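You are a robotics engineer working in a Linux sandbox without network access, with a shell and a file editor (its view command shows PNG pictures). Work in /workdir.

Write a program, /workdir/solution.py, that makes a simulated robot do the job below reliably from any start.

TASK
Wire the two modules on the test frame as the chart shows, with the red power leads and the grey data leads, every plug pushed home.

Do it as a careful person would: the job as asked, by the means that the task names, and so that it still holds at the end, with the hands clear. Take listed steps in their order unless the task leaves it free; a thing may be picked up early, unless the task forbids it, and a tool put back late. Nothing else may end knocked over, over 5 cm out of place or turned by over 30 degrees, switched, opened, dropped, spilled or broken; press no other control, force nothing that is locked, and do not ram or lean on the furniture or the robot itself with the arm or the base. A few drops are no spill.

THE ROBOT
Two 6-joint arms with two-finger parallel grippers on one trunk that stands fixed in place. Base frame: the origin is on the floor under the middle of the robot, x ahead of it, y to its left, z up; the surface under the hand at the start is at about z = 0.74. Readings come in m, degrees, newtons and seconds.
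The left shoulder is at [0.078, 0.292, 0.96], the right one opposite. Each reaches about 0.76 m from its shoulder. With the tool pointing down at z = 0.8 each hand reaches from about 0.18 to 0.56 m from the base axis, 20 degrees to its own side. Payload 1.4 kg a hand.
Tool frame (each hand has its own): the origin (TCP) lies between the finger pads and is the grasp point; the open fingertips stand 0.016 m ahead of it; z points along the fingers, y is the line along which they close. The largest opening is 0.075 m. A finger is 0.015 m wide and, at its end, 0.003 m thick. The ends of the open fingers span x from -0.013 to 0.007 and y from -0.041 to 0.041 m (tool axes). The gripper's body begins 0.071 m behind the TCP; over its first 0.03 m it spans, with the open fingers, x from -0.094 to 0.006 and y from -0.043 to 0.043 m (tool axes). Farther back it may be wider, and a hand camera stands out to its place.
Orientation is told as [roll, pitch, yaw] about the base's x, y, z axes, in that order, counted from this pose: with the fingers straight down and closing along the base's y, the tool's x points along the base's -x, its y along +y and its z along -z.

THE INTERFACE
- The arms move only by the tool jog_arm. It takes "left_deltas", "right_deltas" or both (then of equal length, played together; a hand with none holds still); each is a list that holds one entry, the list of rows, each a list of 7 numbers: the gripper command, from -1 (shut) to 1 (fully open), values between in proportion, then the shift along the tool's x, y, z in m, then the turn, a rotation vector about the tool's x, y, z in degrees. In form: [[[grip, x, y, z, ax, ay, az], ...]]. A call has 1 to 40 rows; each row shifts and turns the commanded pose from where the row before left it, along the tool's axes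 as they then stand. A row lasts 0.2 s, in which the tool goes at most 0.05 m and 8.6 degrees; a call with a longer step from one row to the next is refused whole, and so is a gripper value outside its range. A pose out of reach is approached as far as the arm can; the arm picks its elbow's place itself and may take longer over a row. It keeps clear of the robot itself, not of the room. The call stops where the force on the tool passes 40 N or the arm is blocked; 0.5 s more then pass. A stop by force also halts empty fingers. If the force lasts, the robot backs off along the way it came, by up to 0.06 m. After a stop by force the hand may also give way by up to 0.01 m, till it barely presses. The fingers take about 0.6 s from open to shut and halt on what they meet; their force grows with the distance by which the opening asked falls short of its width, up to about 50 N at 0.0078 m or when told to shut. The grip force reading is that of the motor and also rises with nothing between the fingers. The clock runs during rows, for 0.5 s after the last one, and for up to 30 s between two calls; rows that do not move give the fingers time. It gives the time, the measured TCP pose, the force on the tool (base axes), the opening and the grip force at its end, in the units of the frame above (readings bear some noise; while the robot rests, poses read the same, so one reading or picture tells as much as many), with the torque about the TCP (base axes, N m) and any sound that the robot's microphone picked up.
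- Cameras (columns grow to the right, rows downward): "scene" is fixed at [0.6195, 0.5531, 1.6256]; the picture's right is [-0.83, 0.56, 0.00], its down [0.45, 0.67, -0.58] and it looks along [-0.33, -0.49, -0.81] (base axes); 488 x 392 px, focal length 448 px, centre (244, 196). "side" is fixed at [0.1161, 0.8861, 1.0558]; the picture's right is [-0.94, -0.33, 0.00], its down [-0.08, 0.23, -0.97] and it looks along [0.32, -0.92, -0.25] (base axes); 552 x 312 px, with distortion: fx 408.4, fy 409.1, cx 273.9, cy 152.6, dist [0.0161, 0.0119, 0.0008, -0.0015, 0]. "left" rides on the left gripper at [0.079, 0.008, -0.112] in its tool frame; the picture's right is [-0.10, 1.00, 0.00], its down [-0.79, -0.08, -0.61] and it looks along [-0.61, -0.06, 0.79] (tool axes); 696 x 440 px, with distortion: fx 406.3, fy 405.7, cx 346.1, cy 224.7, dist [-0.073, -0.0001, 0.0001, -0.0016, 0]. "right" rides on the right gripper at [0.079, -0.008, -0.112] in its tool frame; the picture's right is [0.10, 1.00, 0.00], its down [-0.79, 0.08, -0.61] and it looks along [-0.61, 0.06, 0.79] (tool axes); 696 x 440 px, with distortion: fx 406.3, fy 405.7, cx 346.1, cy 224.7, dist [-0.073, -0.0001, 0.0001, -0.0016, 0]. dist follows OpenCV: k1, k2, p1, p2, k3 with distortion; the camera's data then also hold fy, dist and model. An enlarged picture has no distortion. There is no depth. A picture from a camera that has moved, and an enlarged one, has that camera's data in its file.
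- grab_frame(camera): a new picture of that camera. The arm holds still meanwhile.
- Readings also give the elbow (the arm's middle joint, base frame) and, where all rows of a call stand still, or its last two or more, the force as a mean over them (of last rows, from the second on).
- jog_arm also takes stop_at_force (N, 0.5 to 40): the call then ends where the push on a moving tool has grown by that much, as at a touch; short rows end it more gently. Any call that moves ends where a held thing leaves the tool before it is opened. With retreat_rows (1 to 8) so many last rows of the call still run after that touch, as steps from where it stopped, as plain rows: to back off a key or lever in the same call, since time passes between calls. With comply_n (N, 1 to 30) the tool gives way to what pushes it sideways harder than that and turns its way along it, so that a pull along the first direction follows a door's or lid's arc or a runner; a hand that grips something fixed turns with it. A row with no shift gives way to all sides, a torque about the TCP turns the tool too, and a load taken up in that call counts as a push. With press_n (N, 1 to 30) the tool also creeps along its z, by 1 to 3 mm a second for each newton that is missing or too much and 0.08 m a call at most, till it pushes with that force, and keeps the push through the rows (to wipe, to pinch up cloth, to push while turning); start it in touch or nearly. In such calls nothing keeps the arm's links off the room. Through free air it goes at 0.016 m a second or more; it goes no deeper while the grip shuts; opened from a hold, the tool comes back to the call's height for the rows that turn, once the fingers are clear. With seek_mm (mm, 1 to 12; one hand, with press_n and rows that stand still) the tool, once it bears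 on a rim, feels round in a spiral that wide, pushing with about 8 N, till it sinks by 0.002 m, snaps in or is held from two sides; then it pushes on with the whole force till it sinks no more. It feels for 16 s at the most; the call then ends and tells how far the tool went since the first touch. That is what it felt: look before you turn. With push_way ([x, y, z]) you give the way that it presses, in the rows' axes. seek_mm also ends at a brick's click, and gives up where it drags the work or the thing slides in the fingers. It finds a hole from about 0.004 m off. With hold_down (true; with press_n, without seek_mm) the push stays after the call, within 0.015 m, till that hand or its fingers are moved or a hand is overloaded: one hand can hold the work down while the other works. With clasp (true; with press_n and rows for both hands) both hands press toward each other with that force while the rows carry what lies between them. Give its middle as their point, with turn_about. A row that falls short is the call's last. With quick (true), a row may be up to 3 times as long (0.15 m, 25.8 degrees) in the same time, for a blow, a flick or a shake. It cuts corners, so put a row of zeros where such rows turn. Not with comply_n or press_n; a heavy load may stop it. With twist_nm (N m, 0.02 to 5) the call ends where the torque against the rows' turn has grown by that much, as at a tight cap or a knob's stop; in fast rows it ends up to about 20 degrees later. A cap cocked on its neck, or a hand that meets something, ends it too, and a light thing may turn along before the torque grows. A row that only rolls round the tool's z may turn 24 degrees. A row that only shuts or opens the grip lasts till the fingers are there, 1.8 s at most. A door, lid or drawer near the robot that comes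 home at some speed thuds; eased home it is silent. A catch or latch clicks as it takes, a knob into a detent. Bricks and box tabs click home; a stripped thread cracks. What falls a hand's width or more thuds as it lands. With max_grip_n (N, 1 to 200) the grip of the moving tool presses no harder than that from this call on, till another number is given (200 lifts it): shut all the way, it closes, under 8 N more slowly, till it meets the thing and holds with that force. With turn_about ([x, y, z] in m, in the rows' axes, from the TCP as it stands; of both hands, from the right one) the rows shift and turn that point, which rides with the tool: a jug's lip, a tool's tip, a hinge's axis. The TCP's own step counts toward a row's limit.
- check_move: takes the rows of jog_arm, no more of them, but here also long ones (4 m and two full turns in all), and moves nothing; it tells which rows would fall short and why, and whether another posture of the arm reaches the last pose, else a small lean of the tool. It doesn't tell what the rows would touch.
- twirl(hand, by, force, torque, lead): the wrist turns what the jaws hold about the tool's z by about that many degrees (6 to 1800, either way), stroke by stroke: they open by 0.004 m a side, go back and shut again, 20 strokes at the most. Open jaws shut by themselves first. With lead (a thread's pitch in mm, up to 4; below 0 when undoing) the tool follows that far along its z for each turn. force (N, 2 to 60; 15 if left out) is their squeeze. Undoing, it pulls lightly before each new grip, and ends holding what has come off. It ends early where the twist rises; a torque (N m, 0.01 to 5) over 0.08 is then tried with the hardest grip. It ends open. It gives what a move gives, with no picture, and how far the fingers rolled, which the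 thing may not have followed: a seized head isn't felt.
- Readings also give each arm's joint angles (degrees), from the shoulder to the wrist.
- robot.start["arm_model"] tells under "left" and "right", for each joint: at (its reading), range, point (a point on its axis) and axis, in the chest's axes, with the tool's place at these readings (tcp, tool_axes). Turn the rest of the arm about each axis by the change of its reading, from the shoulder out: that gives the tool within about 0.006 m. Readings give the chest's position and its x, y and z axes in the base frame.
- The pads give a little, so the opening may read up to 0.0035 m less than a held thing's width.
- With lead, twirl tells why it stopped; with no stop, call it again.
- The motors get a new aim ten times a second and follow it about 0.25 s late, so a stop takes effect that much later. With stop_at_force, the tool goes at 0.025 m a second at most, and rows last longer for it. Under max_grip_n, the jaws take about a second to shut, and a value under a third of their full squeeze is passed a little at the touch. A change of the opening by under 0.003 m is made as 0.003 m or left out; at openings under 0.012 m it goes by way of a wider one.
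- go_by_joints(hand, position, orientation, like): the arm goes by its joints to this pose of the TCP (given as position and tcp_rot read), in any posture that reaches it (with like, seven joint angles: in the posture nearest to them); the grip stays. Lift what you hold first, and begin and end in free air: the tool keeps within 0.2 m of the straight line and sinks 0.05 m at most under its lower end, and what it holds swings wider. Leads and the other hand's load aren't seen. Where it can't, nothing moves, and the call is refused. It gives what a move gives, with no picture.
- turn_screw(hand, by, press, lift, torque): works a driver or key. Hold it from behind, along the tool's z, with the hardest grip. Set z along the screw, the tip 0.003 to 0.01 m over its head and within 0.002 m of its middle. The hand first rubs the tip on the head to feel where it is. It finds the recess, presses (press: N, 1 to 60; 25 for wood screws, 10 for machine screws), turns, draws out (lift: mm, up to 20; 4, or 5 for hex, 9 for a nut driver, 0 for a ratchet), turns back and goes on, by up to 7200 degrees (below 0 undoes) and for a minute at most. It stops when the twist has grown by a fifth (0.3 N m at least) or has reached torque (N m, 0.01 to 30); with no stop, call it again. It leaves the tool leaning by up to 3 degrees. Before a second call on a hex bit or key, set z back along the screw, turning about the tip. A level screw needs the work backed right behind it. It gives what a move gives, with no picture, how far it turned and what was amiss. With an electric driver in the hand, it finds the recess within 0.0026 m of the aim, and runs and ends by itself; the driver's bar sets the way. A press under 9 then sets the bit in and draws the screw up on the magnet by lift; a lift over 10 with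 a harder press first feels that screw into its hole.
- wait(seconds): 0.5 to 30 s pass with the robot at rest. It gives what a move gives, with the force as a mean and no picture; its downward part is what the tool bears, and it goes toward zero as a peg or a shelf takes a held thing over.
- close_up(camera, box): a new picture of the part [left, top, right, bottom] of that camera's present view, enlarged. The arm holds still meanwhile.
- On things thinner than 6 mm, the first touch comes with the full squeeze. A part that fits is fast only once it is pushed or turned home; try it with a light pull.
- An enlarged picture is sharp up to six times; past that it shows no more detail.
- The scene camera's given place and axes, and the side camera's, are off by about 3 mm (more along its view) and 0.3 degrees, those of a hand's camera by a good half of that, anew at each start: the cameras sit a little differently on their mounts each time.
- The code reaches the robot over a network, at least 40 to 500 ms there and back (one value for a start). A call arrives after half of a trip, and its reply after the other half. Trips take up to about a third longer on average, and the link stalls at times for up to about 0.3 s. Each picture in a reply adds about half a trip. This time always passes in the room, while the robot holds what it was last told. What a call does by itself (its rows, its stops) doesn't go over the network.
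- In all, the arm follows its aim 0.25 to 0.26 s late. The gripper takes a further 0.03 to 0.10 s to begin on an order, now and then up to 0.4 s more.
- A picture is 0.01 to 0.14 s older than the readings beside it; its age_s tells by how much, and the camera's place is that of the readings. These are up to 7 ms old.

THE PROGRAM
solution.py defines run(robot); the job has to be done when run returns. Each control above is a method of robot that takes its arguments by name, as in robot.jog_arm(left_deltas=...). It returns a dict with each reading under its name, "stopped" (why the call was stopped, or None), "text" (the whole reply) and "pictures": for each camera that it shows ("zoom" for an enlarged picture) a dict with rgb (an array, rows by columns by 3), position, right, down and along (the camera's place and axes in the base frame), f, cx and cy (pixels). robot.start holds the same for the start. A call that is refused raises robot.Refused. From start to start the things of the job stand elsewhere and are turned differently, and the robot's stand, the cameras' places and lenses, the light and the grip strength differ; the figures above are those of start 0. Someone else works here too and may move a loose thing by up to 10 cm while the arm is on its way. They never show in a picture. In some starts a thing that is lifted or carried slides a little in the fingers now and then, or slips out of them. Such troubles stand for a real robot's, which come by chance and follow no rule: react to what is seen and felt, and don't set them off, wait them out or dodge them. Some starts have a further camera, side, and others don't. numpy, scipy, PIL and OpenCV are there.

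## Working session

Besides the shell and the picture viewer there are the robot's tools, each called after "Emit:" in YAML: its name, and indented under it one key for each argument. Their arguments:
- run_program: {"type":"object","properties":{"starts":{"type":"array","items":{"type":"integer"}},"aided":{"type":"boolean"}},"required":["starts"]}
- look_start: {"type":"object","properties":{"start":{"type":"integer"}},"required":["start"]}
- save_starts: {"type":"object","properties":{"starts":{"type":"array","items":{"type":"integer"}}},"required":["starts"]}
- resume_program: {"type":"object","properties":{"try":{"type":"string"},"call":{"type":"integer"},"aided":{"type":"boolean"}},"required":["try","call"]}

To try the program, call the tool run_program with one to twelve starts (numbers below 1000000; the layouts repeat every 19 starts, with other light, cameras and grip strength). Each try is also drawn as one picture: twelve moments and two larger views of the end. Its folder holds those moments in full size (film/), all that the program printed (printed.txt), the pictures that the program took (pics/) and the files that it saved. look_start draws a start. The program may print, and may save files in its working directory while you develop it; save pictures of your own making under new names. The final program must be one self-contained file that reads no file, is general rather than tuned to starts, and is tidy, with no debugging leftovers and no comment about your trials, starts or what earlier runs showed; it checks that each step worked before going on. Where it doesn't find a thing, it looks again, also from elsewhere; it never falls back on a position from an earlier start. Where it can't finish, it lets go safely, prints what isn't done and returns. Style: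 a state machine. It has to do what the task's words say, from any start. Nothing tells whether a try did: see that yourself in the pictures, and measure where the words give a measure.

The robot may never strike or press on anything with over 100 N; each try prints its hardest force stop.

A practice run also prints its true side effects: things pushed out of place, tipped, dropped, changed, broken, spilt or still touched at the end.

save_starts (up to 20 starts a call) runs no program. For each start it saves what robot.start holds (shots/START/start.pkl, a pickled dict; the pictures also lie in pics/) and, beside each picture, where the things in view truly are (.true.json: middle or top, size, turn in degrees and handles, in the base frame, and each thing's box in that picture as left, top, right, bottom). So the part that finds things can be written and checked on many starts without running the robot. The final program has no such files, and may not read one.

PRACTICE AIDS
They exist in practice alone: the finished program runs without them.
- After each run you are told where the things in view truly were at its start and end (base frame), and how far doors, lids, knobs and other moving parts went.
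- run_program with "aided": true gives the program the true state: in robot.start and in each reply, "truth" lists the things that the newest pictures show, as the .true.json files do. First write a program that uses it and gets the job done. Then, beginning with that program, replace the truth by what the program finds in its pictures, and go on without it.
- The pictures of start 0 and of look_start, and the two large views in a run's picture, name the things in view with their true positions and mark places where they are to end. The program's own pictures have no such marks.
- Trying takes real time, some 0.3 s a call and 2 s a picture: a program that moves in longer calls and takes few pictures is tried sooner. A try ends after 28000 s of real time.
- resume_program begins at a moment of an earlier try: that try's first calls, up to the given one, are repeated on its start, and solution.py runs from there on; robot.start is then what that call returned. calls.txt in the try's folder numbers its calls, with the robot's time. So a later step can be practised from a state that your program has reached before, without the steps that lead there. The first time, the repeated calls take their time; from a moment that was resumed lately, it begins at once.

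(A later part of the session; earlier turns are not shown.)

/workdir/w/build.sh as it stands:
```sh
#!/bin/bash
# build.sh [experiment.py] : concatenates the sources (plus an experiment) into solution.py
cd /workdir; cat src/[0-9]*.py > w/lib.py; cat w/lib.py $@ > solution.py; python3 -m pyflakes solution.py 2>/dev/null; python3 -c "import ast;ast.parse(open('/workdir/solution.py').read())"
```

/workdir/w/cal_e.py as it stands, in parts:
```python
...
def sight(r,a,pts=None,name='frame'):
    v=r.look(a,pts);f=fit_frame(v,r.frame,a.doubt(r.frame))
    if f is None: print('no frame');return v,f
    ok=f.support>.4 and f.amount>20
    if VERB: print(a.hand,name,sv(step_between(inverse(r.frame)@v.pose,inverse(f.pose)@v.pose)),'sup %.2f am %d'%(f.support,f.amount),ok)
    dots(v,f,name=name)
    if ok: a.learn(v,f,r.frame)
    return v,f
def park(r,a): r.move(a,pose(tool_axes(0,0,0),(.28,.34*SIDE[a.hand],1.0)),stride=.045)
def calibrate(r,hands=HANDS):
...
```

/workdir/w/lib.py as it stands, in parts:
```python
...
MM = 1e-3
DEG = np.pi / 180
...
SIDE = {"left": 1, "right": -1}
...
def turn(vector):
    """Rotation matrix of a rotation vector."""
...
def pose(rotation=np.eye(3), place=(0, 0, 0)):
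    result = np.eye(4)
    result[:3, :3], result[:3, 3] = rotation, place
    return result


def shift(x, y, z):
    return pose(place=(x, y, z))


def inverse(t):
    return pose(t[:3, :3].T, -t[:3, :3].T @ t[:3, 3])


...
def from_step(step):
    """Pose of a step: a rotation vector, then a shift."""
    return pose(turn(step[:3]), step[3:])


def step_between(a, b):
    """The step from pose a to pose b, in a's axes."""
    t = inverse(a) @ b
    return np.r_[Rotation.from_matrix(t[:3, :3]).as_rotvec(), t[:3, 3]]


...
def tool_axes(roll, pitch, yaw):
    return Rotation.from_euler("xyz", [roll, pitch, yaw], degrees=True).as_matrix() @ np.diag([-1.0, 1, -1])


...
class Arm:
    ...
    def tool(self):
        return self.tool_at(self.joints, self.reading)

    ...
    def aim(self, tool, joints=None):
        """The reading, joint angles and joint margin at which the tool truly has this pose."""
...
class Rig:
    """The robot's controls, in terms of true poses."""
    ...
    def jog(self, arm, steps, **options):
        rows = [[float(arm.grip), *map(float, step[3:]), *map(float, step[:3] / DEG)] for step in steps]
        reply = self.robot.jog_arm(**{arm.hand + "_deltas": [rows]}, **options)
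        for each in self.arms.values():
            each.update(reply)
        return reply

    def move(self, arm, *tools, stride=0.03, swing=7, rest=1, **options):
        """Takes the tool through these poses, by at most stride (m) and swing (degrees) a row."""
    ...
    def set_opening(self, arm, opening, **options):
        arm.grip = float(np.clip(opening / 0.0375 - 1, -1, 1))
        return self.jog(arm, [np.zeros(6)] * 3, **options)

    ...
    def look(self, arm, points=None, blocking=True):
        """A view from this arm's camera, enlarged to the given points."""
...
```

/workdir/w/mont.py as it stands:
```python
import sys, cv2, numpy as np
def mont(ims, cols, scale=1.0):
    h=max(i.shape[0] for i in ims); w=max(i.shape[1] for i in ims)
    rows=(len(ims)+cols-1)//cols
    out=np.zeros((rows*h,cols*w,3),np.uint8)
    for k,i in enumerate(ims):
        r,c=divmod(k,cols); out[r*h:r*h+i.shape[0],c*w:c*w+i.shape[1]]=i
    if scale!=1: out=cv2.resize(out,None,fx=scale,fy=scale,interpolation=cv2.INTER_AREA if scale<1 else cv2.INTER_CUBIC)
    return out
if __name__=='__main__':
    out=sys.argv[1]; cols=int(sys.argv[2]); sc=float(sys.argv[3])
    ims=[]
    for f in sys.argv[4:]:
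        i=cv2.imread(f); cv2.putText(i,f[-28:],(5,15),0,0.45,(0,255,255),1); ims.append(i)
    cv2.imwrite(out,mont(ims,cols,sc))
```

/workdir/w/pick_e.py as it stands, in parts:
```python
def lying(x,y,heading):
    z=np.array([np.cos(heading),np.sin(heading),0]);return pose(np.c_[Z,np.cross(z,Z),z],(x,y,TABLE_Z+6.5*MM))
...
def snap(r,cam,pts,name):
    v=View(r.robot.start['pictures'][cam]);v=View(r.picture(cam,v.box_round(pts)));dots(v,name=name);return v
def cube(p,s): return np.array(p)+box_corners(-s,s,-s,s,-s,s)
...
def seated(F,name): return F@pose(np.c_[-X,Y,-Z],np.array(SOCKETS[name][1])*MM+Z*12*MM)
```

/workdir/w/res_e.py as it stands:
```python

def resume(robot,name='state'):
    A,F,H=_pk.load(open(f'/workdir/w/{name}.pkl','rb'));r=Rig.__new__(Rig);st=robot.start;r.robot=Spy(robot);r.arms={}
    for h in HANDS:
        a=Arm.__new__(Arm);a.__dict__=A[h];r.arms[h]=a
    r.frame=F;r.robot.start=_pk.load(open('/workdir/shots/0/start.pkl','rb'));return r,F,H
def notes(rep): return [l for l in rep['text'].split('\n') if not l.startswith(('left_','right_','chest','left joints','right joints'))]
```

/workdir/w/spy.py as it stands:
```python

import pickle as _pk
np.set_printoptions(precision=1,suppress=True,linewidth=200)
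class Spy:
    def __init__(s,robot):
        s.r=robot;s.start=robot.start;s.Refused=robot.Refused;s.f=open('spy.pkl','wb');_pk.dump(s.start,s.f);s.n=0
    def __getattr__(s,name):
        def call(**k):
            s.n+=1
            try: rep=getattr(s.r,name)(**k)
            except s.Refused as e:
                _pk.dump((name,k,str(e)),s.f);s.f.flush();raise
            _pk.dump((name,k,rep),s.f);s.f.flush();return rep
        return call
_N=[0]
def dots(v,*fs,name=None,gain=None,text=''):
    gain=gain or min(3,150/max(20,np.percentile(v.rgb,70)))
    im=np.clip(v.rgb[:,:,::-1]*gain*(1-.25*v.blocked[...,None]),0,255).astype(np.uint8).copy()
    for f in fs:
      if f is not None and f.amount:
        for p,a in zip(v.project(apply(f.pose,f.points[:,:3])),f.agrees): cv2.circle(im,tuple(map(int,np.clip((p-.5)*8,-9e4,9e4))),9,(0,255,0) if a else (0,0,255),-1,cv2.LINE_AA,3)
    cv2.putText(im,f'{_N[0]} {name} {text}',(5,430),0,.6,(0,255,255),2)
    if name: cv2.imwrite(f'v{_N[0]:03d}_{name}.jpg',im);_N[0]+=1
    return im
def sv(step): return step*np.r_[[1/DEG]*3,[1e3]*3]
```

View /workdir/w/a.png

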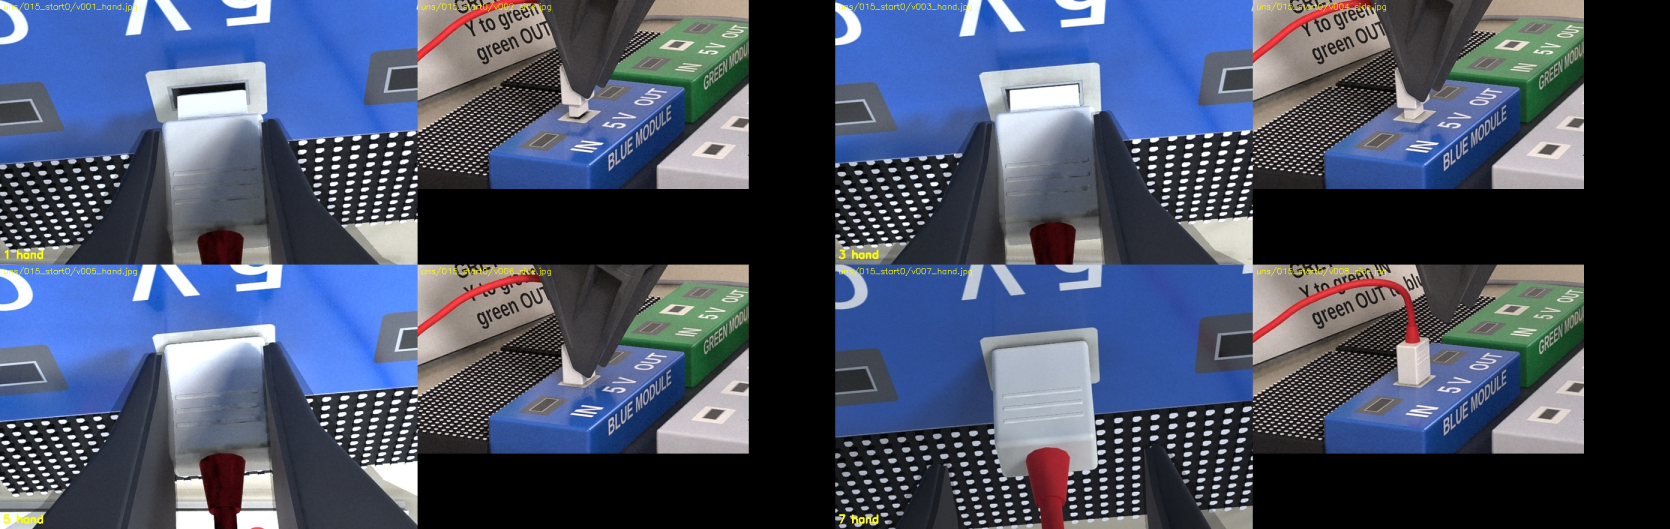

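```bash
cd /workdir && cat > w/e9.py <<'E'

def run(robot):
    r,F,H=resume(robot,'state2');a=r.arms['left'];H=pose(turn(Y*27*DEG),(-.0065,0,.0133));S=seated(F,'blue 5 V')
    def show(t,rep): print(t,sv(step_between(S,a.tool@H)),a.force,[n[:70] for n in notes(rep)[1:] if 'so far' not in n and 'by as much' not in n])
    r.move(a,shift(0,0,.05)@S@inverse(H),shift(0,0,.02)@S@inverse(H),stride=.02)
    sight(r,a)
    for off in([0,0,0,2.5,0],[0,0,0,-2.5,0],[0,0,0,0,2.5],[0,0,0,-2,-2],[0,7,0,0,0],[0,-7,0,0,0],[0,0,6,0,0],[6,0,0,0,0]):
        T=S@shift(0,0,.02)@from_step(np.r_[off,0]*np.r_[[DEG]*3,[MM]*3])@shift(0,0,-.02)@inverse(H)
        r.move(a,shift(0,0,.014)@T,stride=.005);r.move(a,shift(0,0,.013)@T,stride=.005)
        show(str(off)+'touch',r.move(a,shift(0,0,-.004)@T,stride=.002,stop_at_force=4,rest=0));t=r.jog(a,[np.zeros(6)])['clock']
        rep=r.jog(a,[np.zeros(6)]*5,press_n=20,seek_mm=5,push_way=(a.tool[:3,:3].T@-Z).tolist());show('  seek %.0fs'%(rep['clock']-t),rep)
        snap(r,'side',cube(S[:3,3],20),'side')
        for k in range(3):
            rep=r.move(a,shift(0,0,.016)@a.tool,stride=.003)
            if step_between(S,a.tool@H)[5]<-.011: break
        if k or rep['stopped'] or 'heard' in rep: show('  out%d'%k,rep)
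E
w/build.sh w/spy.py w/cal_e.py w/pick_e.py w/res_e.py w/e9.py
```

```text
(no output)
```

Emit:
resume_program:
  try: "013_start0"
  call: 57

```text
start 0: the program ran to its end; ended at 288 s after 59 calls; force stops 0; side effects: tw red0 b is still touched; tw red0 is still touched; picture: runs/016_start0/film.png
truly, at the start (base frame, m): red power lead middle [0.411, 0.375, 0.743]; power plug middle [0.296, 0.388, 0.746], turned -86.0 degrees; power plug middle [0.299, 0.346, 0.746], turned -86.0 degrees; red power lead middle [0.39, 0.228, 0.743]; power plug middle [0.293, 0.249, 0.746], turned -116.0 degrees; power plug middle [0.274, 0.212, 0.746], turned -116.0 degrees; grey data lead middle [0.495, -0.204, 0.743]; data plug middle [0.387, -0.182, 0.746], turned -99.0 degrees; data plug middle [0.381, -0.223, 0.746], turned -99.0 degrees; grey data lead middle [0.336, -0.208, 0.744]; data plug middle [0.247, -0.153, 0.746], turned -64.0 degrees; data plug middle [0.266, -0.19, 0.746], turned -64.0 degrees; wiring chart middle [0.71, -0.032, 0.873], turned -102.0 degrees
truly, at the end (base frame, m): red power lead middle [0.52, 0.185, 0.787]; power plug middle [0.4, 0.267, 0.752], turned -113.0 degrees; power plug middle [0.472, 0.107, 0.805], turned -90.0 degrees; red power lead middle [0.39, 0.228, 0.743]; power plug middle [0.293, 0.249, 0.746], turned -116.0 degrees; power plug middle [0.274, 0.212, 0.746], turned -116.0 degrees; grey data lead middle [0.495, -0.204, 0.743]; data plug middle [0.387, -0.182, 0.746], turned -99.0 degrees; data plug middle [0.381, -0.223, 0.746], turned -99.0 degrees; grey data lead middle [0.336, -0.208, 0.744]; data plug middle [0.247, -0.153, 0.746], turned -64.0 degrees; data plug middle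 [0.266, -0.19, 0.746], turned -64.0 degrees; wiring chart middle [0.71, -0.032, 0.873], turned -102.0 degrees
[0, 0, 0, 2.5, 0]touch [-0.1 -0.1 -0.2  2.5 -0.3 -9.2] [ 2.5 -1.6  0.4] []
  seek 16s [ 1.6 -2.5  0.6  1.5  2.2 -1. ] [-5.   1.3  3. ] ['the left tool went since the first touch: [-0.001, 0.0012, -0.0063]', 'heard: snap', 'stopped in row 5 (left hand): it sank and bears again, or is held from']
  out0 [  1.7  -2.2   0.5   1.1   1.8 -13.7] [ 0.8  0.5 -0.9] ['heard: pop']
[0, 0, 0, -2.5, 0]touch [ -0.2   0.3   0.1  -2.6   0.2 -10.7] [-1.6  0.7 -2.2] []
  seek 18s [-2.3 -0.2 -0.4 -3.2 -3.3 -8. ] [-0.8  1.1 11.3] ['the left tool went since the first touch: [0.0015, -0.0019, 0.0002]']
[0, 0, 0, 0, 2.5]touch [ 0.2 -0.4  0.2  0.1  3.2 -9.1] [ 2.6 -1.4  1.6] []
  seek 12s [-1.3 -0.3  0.1  1.4 -0.7 -1. ] [-1.8  0.9  2.6] ['the left tool went since the first touch: [-0.0011, -0.0028, -0.0077]', 'heard: snap', 'stopped in row 5 (left hand): it sank and bears again, or is held from']
  out0 [ -1.   -0.1   0.2   1.7  -1.7 -13.1] [ 0.4  0.4 -2.4] ['heard: pop']
[0, 0, 0, -2, -2]touch [ 0.1 -0.2  0.  -2.5 -1.6 -9.1] [ 2.1 -1.4  1.3] []
  seek 17s [-1.6 -1.5 -0.2 -1.6 -5.9 -8.5] [1.  1.2 5.7] ['the left tool went since the first touch: [0.0008, -0.0013, -0.0002]']
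[0, 7, 0, 0, 0]touch [ -0.    7.3  -0.2  -1.9   0.3 -11.3] [ 0.1 -0.3 -0.4] []
  seek 18s [-0.5 10.   0.1 -3.2  1.  -3.8] [-7.   2.8 11.2] ['the left tool went since the first touch: [0.0011, 0.0004, -0.0025]']
[0, -7, 0, 0, 0]touch [ -0.3  -7.3   0.1   2.9   0.3 -10.1] [-3.8  3.1  0.9] []
  seek 18s [  1.3 -11.7   0.3   2.7   2.7  -0.1] [-6.2  0.3 14.3] ['the left tool went since the first touch: [0.0011, 0.0008, -0.0053]']
  out1 [  0.1  -7.4   1.1  16.8   8.1 -17.3] [-0.2  0.2 -2.6] []
[0, 0, 6, 0, 0]touch [ 0.1  0.1  6.4 -0.3  0.7 -8.6] [-1.8 -0.6  0.8] []
  seek 17s [-1.8 -1.2  6.   0.3 -3.  -6.9] [2.4 2.2 8.7] ['the left tool went since the first touch: [0.001, -0.0013, -0.001]']
[6, 0, 0, 0, 0]touch [ 6.2 -0.3 -0.1 -2.2  1.8 -7.9] [-1.3 -0.3 -0.2] []
  seek 17s [ 2.4 -0.8 -1.   0.1 -2.4 -6.2] [-1.1  4.  11.3] ['the left tool went since the first touch: [-0.0004, -0.0013, -0.0006]']
```

```bash
cd /workdir && python3 w/mont.py w/a.png 4 .6 runs/016_start0/v00[1-8]*.jpg
```

```text
(no output)
```

View /workdir/w/a.png

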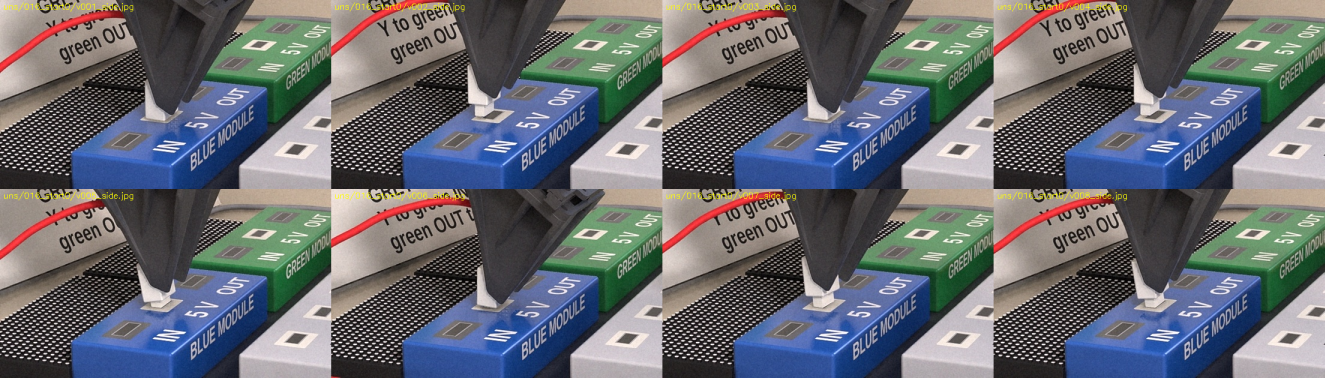

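```bash
cd /workdir && cat > w/e10.py <<'E'

def run(robot):
    r=Rig(Spy(robot));calibrate(r);F=r.frame;out=[]
    for h,kind,P in(('left','power',lying(.296,.388,184*DEG)),('right','data',lying(.247,-.153,206*DEG))):
        a=r.arms[h];r.set_opening(a,.075);s=SIDE[h]
        for yaw,pitch,back,up in((0,30,0,.03),(0,0,0,.03),(0,-25,.01,.04),(60,0,0,.04),(-60,0,0,.04),(100,0,0,.04),(-95,0,0,.04),(100,-20,0,.04),(-95,-20,0,.04)):
            R=tool_axes(0,pitch,yaw);T=pose(R,P[:3,3]+R[:,0]*-back+Z*up+R@np.array([.6,0,-.8])*.02)
            if a.aim(T,a.joints)[2]<2*DEG: print('skip',h,yaw,pitch);continue
            r.move(a,shift(0,0,.03)@a.tool,shift(0,0,.03)@T,T,stride=.03);v=r.look(a,cube(P[:3,3],17));out.append((kind,P,v.__dict__));dots(v,name='plug')
        r.move(a,shift(0,0,.1)@a.tool);park(r,a)
    _pk.dump(out,open('/workdir/w/plugviews.pkl','wb'))
E
w/build.sh w/spy.py w/cal_e.py w/pick_e.py w/res_e.py w/e10.py
```

```text
(no output)
```

Emit:
run_program:
  starts: [0]

```text
start 0: the program ran to its end; ended at 118 s after 66 calls; force stops 0; side effects: none; picture: runs/017_start0/film.png
truly, at the start (base frame, m): red power lead middle [0.411, 0.375, 0.743]; power plug middle [0.296, 0.388, 0.746], turned -86.0 degrees; power plug middle [0.299, 0.346, 0.746], turned -86.0 degrees; red power lead middle [0.39, 0.228, 0.743]; power plug middle [0.293, 0.249, 0.746], turned -116.0 degrees; power plug middle [0.274, 0.212, 0.746], turned -116.0 degrees; grey data lead middle [0.495, -0.204, 0.743]; data plug middle [0.387, -0.182, 0.746], turned -99.0 degrees; data plug middle [0.381, -0.223, 0.746], turned -99.0 degrees; grey data lead middle [0.336, -0.208, 0.744]; data plug middle [0.247, -0.153, 0.746], turned -64.0 degrees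; data plug middle [0.266, -0.19, 0.746], turned -64.0 degrees; wiring chart middle [0.71, -0.032, 0.873], turned -102.0 degrees
truly, at the end (base frame, m): red power lead middle [0.411, 0.375, 0.743]; power plug middle [0.296, 0.388, 0.746], turned -86.0 degrees; power plug middle [0.299, 0.346, 0.746], turned -86.0 degrees; red power lead middle [0.39, 0.228, 0.743]; power plug middle [0.293, 0.249, 0.746], turned -116.0 degrees; power plug middle [0.274, 0.212, 0.746], turned -116.0 degrees; grey data lead middle [0.495, -0.204, 0.743]; data plug middle [0.387, -0.182, 0.746], turned -99.0 degrees; data plug middle [0.381, -0.223, 0.746], turned -99.0 degrees; grey data lead middle [0.336, -0.208, 0.744]; data plug middle [0.247, -0.153, 0.746], turned -64.0 degrees; data plug middle [0.266, -0.19, 0.746], turned -64.0 degrees; power supply middle [0.525, 0.625, 0.755], turned -87.0 degrees
frame [369.7  37.3 740. ] 0.04434724870586213 0.9863731656184487
fingers [-0.   0.1  0.   3.2 -0.5  0.2] 0.9634146341463414
[ 0.3 -0.5 -0.2 -3.3  0.8 -3.2  0.   0.8  0.1  4.9  1.6  0. ] [ 0.2 -0.4  0.1 -9.6 -2.1 -4.9] [-0.1 -0.1  0.  -3.2  0.3 -0.6]
fingers [ 0.   0.   0.   3.4 -4.3 -2.1] 0.9878048780487805
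[-0.7 -0.5  0.6 -2.6 -2.7 -1.3  0.   0.6  1.7  5.8  1.4 -0. ] [ -0.6  -0.7  -0.1   2.1 -12.1  -5.8] [ 0.  -0.3 -0.  -3.6  2.4  0.9]
skip left -95 0
skip left -95 -20
skip right -95 0
skip right -95 -20
```

```bash
cd /workdir && python3 w/mont.py w/a.png 4 .55 runs/017_start0/v*plug.jpg
```

```text
(no output)
```

View /workdir/w/a.png

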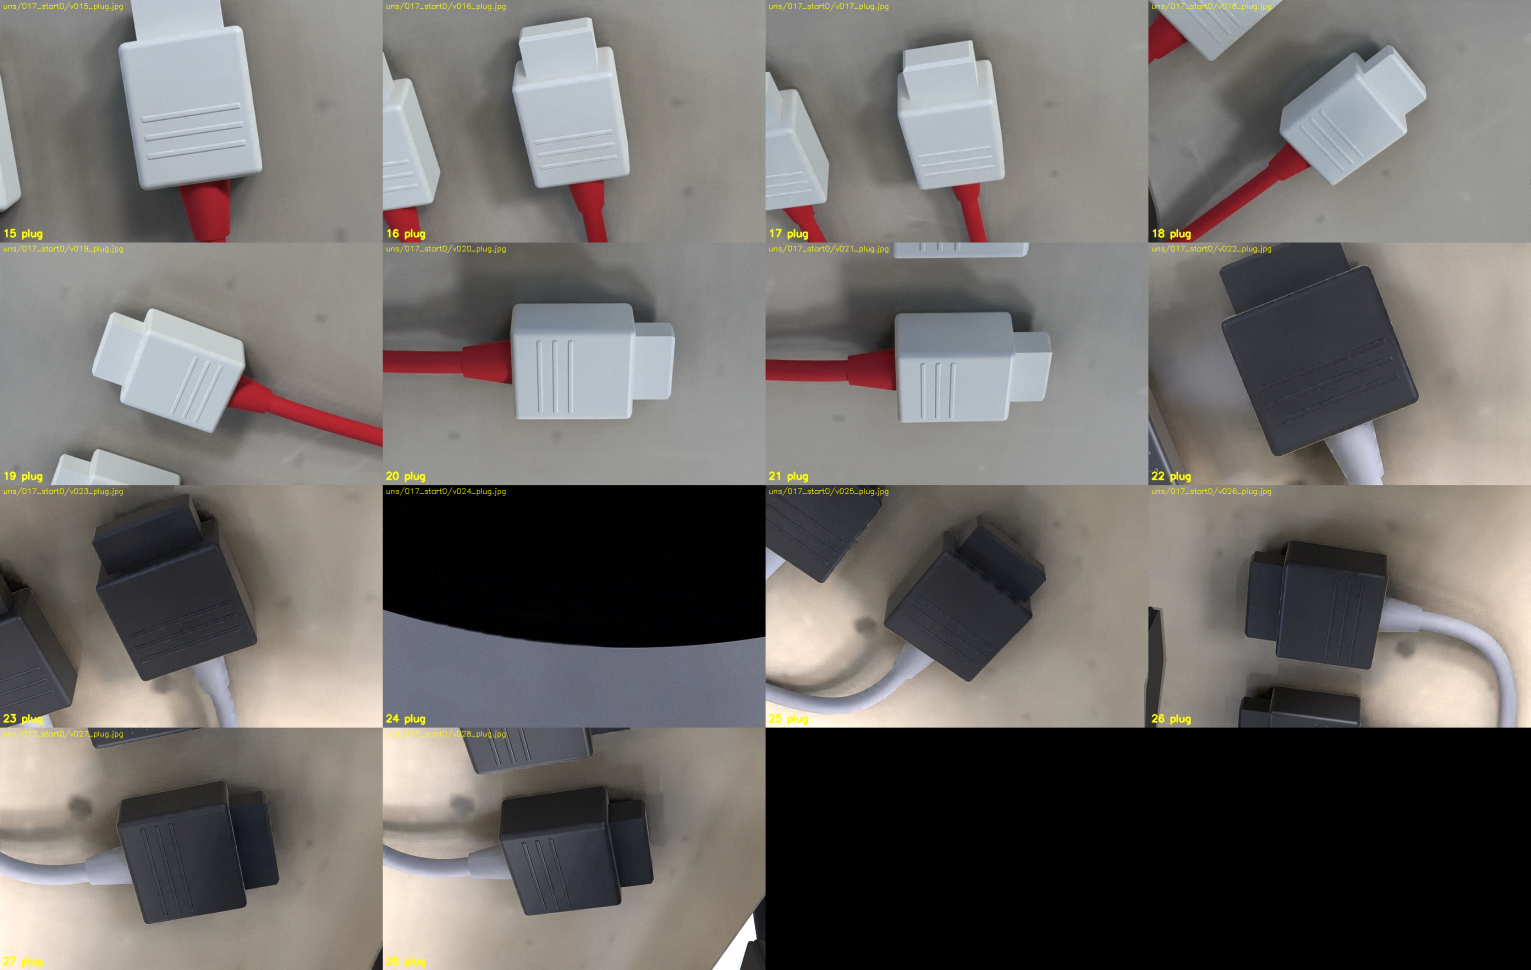

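```bash
cd /workdir; ls; ls w src; cat w/build.sh; cat src/10_base.py src/20_shapes.py
```

```text
pics
runs
shots
solution.py
src
start0
w
src:
10_base.py
20_shapes.py
30_view.py
40_arm.py
50_rig.py
60_sight.py

w:
__pycache__
a.png
b.png
ba.py
ba2.py
build.sh
cal.py
cal2.py
cal_e.py
dev.py
e1.py
e10.py
e2.py
e3.py
e4.py
e5.py
e6.py
e7.py
e8.py
e9.py
fr.py
geo.py
kin.py
lib.py
mont.py
obs.pkl
obs2.pkl
pick_e.py
pl.py
plugviews.pkl
rd.py
res_e.py
spy.py
state.pkl
state2.pkl
t1.py
t2.py
t3.py
t4.py
t5.py
t6.py
#!/bin/bash
# build.sh [experiment.py] : concatenates the sources (plus an experiment) into solution.py
cd /workdir; cat src/[0-9]*.py > w/lib.py; cat w/lib.py $@ > solution.py; python3 -m pyflakes solution.py 2>/dev/null; python3 -c "import ast;ast.parse(open('/workdir/solution.py').read())"
import itertools

import cv2
import numpy as np
from scipy.spatial.transform import Rotation

MM = 1e-3
DEG = np.pi / 180
X, Y, Z = np.eye(3)
TABLE_Z = 0.74
HANDS = ("left", "right")
SIDE = {"left": 1, "right": -1}


# ---------------------------------------------------------------- poses (4 x 4 matrices)

def skew(v):
    return np.array([[0, -v[2], v[1]], [v[2], 0, -v[0]], [-v[1], v[0], 0]])


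def turn(vector):
    """Rotation matrix of a rotation vector."""
    angle = np.linalg.norm(vector)
    if angle < 1e-12:
        return np.eye(3)
    k = skew(vector / angle)
    return np.eye(3) + np.sin(angle) * k + (1 - np.cos(angle)) * k @ k


def pose(rotation=np.eye(3), place=(0, 0, 0)):
    result = np.eye(4)
    result[:3, :3], result[:3, 3] = rotation, place
    return result


def shift(x, y, z):
    return pose(place=(x, y, z))


def inverse(t):
    return pose(t[:3, :3].T, -t[:3, :3].T @ t[:3, 3])


def apply(t, points):
    return np.asarray(points) @ t[:3, :3].T + t[:3, 3]


def from_step(step):
    """Pose of a step: a rotation vector, then a shift."""
    return pose(turn(step[:3]), step[3:])


def step_between(a, b):
    """The step from pose a to pose b, in a's axes."""
    t = inverse(a) @ b
    return np.r_[Rotation.from_matrix(t[:3, :3]).as_rotvec(), t[:3, 3]]


def gap(a, b):
    """Distance and angle between two poses."""
    step = step_between(a, b)
    return np.linalg.norm(step[3:]), np.linalg.norm(step[:3])


def adjoint(t):
    """Carries small steps from the axes of t to those that t is given in."""
    r = t[:3, :3]
    return np.block([[r, np.zeros((3, 3))], [skew(t[:3, 3]) @ r, r]])


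def between(a, b, part):
    return a @ from_step(step_between(a, b) * part)


def spread(degrees, millimetres):
    """Covariance of a step with these standard deviations."""
    return np.diag(np.r_[np.ones(3) * degrees * DEG, np.ones(3) * millimetres * MM] ** 2)


def unit(vectors):
    return vectors / (np.linalg.norm(vectors, axis=-1, keepdims=True) + 1e-12)


def tool_axes(roll, pitch, yaw):
    return Rotation.from_euler("xyz", [roll, pitch, yaw], degrees=True).as_matrix() @ np.diag([-1.0, 1, -1])


# ---------------------------------------------------------------- the things' shapes (mm)

# The test frame's axes: origin on the table under the middle of the near row of sockets,
# x towards the modules, y to the left.
BOXES = {  # x from, x to, y from, y to, top
    "supply": (-40, 22, -5, 155, 40),
    "sender": (-40, 22, -152.5, -37.5, 34),
    "blue": (60, 122, 7, 157, 36),
    "green": (60, 122, -157, -7, 36),
}
PLATE = (-57, 205, -168, 168, 6)
PANELS = (122, 198, -157, 157, 20)
SOCKETS = {  # kind, place
    "A": ("power", (0, 123, 40)),
    "B": ("power", (0, 75, 40)),
    "C": ("power", (0, 27, 40)),
    "X": ("data", (0, -69, 34)),
    "Y": ("data", (0, -121, 34)),
    "blue IN": ("data", (100, 130, 36)),
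    "blue 5 V": ("power", (100, 82, 36)),
    "blue OUT": ("data", (100, 34, 36)),
    "green IN": ("data", (100, -34, 36)),
    "green 5 V": ("power", (100, -82, 36)),
    "green OUT": ("data", (100, -130, 36)),
}
# A plug's axes: origin in the middle of its body, y across its width, z along its nose.
BODY = {"power": np.array([6.5, 10, 12]), "data": np.array([6.5, 13, 12])}  # half sizes
NOSE = {"power": np.array([3.3, 7, 4]), "data": np.array([2.9, 10, 4])}
NOSE_MIDDLE = np.array([0, 0, 16])
BODY_ROUNDING, NOSE_ROUNDING = 1.4, 0.6
BOOT_RADII, BOOT_LENGTH = (4.2, 2.9), 10


def edge_points(start, end, outward, contrast, weight, spacing):
    """Points along an edge. Columns: place (m), direction, outward normal, contrast, weight.

    The contrast is 1 where the outer side is brighter, -1 where it is darker, 0 if unknown.
    """
    start, end = np.array(start, float), np.array(end, float)
    count = max(2, round(np.linalg.norm(end - start) / spacing))
    places = start + np.outer((np.arange(count) + 0.5) / count, end - start)
    return np.c_[places * MM, np.tile([*unit(end - start), *outward, contrast, weight], (count, 1))]


def rectangle_points(x0, x1, y0, y1, z, contrast, weight, corner, spacing):
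    sides = [((x0, y0 + corner), (x0, y1 - corner), -X), ((x1, y0 + corner), (x1, y1 - corner), X),
             ((x0 + corner, y0), (x1 - corner, y0), -Y), ((x0 + corner, y1), (x1 - corner, y1), Y)]
    return np.vstack([edge_points((*a, z), (*b, z), out, contrast, weight, spacing) for a, b, out in sides])


def frame_outline():
    parts = []
    for kind, (x, y, z) in SOCKETS.values():
        if kind == "power":
            parts.append(rectangle_points(x - 9.05, x + 9.05, y - 12.05, y + 12.05, z, -1, 1, 2, 4))
            parts.append(rectangle_points(x - 3.7, x + 3.7, y - 7.6, y + 7.6, z, 1, 0.3, 1, 4))
        else:
            parts.append(rectangle_points(x - 9, x + 9, y - 15, y + 15, z, 1 if x == 0 else 0, 1, 2, 4))
            parts.append(rectangle_points(x - 3.2, x + 3.2, y - 10.3, y + 10.3, z, 1, 0.3, 1, 4))
    for x0, x1, y0, y1, z in BOXES.values():
        parts.append(rectangle_points(x0, x1 - 0.6, y0 + 0.3, y1 - 0.3, z, 0, 0.15, 4, 9))
    plate = rectangle_points(*PLATE, 1, 0.15, 4, 9)
    return np.vstack(parts + [plate[plate[:, 0] < 0.1]])


FRAME_OUTLINE = frame_outline()


def finger_outline(opening):
    """Edges of both finger tips as the hand's camera sees them, in the tool's axes."""
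    corners = [((-16.8, 0.4, 5.2), (-7.7, 0.4, 15.1), -Y), ((-4.9, 0.3, 16.3), (2.1, 0.3, 16.5), -Y),
               ((5.4, 0.5, 15.0), (5.8, 2.5, 15.3), Z), ((5.0, 3.7, 12.7), (4.1, 8.5, -10.5), Y),
               ((4.8, 9.7, -14.8), (5.4, 14.2, -27.2), Y)]
    parts = []
    for side in (-1, 1):
        for a, b, outward in corners:
            ends = [(np.array(p) + (0, opening / 2 / MM, 0)) * (1, side, 1) for p in (a, b)]
            parts.append(edge_points(*ends, outward * (1, side, 1), 0, 1, 1.5))
    return np.vstack(parts)


def hidden_by_box(eye, points, low, high):
    """For each point, whether the box lies between it and the eye."""
    sight = points - eye
    sight[np.abs(sight) < 1e-9] = 1e-9
    a, b = (low - eye) / sight, (high - eye) / sight
    enters, leaves = np.minimum(a, b).max(-1), np.maximum(a, b).min(-1)
    return (enters < leaves) & (enters < 1)


def box_edges(middle, half, rounding, spacing):
    """Points on a rounded box's twelve edges, with their directions and their two faces' normals."""
    rows, inner = [], half - rounding
    for axis, u, v in itertools.product(range(3), (-1, 1), (-1, 1)):
        along, first, second = np.eye(3)[axis], u * np.eye(3)[axis - 1], v * np.eye(3)[axis - 2]
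        count = max(2, round(2 * inner[axis] / spacing))
        for s in ((np.arange(count) + 0.5) / count * 2 - 1) * (inner[axis] - 0.4):
            rows.append([middle + s * along + (first + second) * inner, along, first, second])
    return np.array(rows)


PLUG_EDGES = {kind: (box_edges(np.zeros(3), BODY[kind], BODY_ROUNDING, 1.3),
                     box_edges(NOSE_MIDDLE, NOSE[kind], NOSE_ROUNDING, 1.3)) for kind in BODY}


def box_outline(edges, rounding, eye):
    """The edges of a rounded box that face the eye: place, direction, normal, and whether on its rim."""
    places, along, first, second = edges.transpose(1, 0, 2)
    facing = [((eye - places) * face).sum(1) for face in (first, second)]
    rim = facing[0] * facing[1] <= 0
    normal = unit(np.cross(places - eye, along))
    normal *= np.sign((normal * (first + second)).sum(1) + 1e-9)[:, None]
    places = places + rounding * np.where(rim[:, None], normal, unit(first + second))
    crease = np.minimum(*facing) > 0.2 * np.linalg.norm(eye)
    return np.c_[places, along, normal, rim][rim | crease]


def boot_outline(eye):
    """The sides of the cable's boot and the far half of its foot, as box_outline gives them."""
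    toward = unit(eye * (1, 1, 0))
    side, rows = np.cross(Z, toward), []
    for sign, part in itertools.product((-1, 1), np.linspace(0.1, 0.9, 7)):
        radius = BOOT_RADII[0] + part * (BOOT_RADII[1] - BOOT_RADII[0])
        rows.append([*(sign * radius * side - Z * (12 + part * BOOT_LENGTH)), *Z, *(sign * side), 1])
    if eye[2] < -0.25 * np.linalg.norm(eye):
        for angle in np.linspace(-1.1, 1.1, 7):
            outward = np.cos(angle) * toward + np.sin(angle) * side
            rows.append([*(BOOT_RADII[0] * outward - Z * 12), *np.cross(Z, outward), *outward, 1])
    return np.array(rows)


def plug_outline(kind, eye):
    """The plug's edges as seen from a point given in its own axes."""
    eye, body, nose = eye / MM, BODY[kind], NOSE[kind]
    shell = box_outline(PLUG_EDGES[kind][0], BODY_ROUNDING, eye)
    shell = shell[~hidden_by_box(eye, shell[:, :3], np.array([-4, -4, -24]), np.array([4, 4, -12.5]))]
    shell = shell[~hidden_by_box(eye, shell[:, :3], NOSE_MIDDLE - nose, NOSE_MIDDLE + nose)]
    tip = box_outline(PLUG_EDGES[kind][1], NOSE_ROUNDING, eye)
    rest = np.vstack([tip[tip[:, 2] > 13], boot_outline(eye)])
    points = np.vstack([shell, rest[~hidden_by_box(eye, rest[:, :3], 0.3 - body, body - 0.3)]])
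    return np.c_[points[:, :3] * MM, points[:, 3:9], np.zeros(len(points)), 0.25 + 0.75 * points[:, 9]]
```

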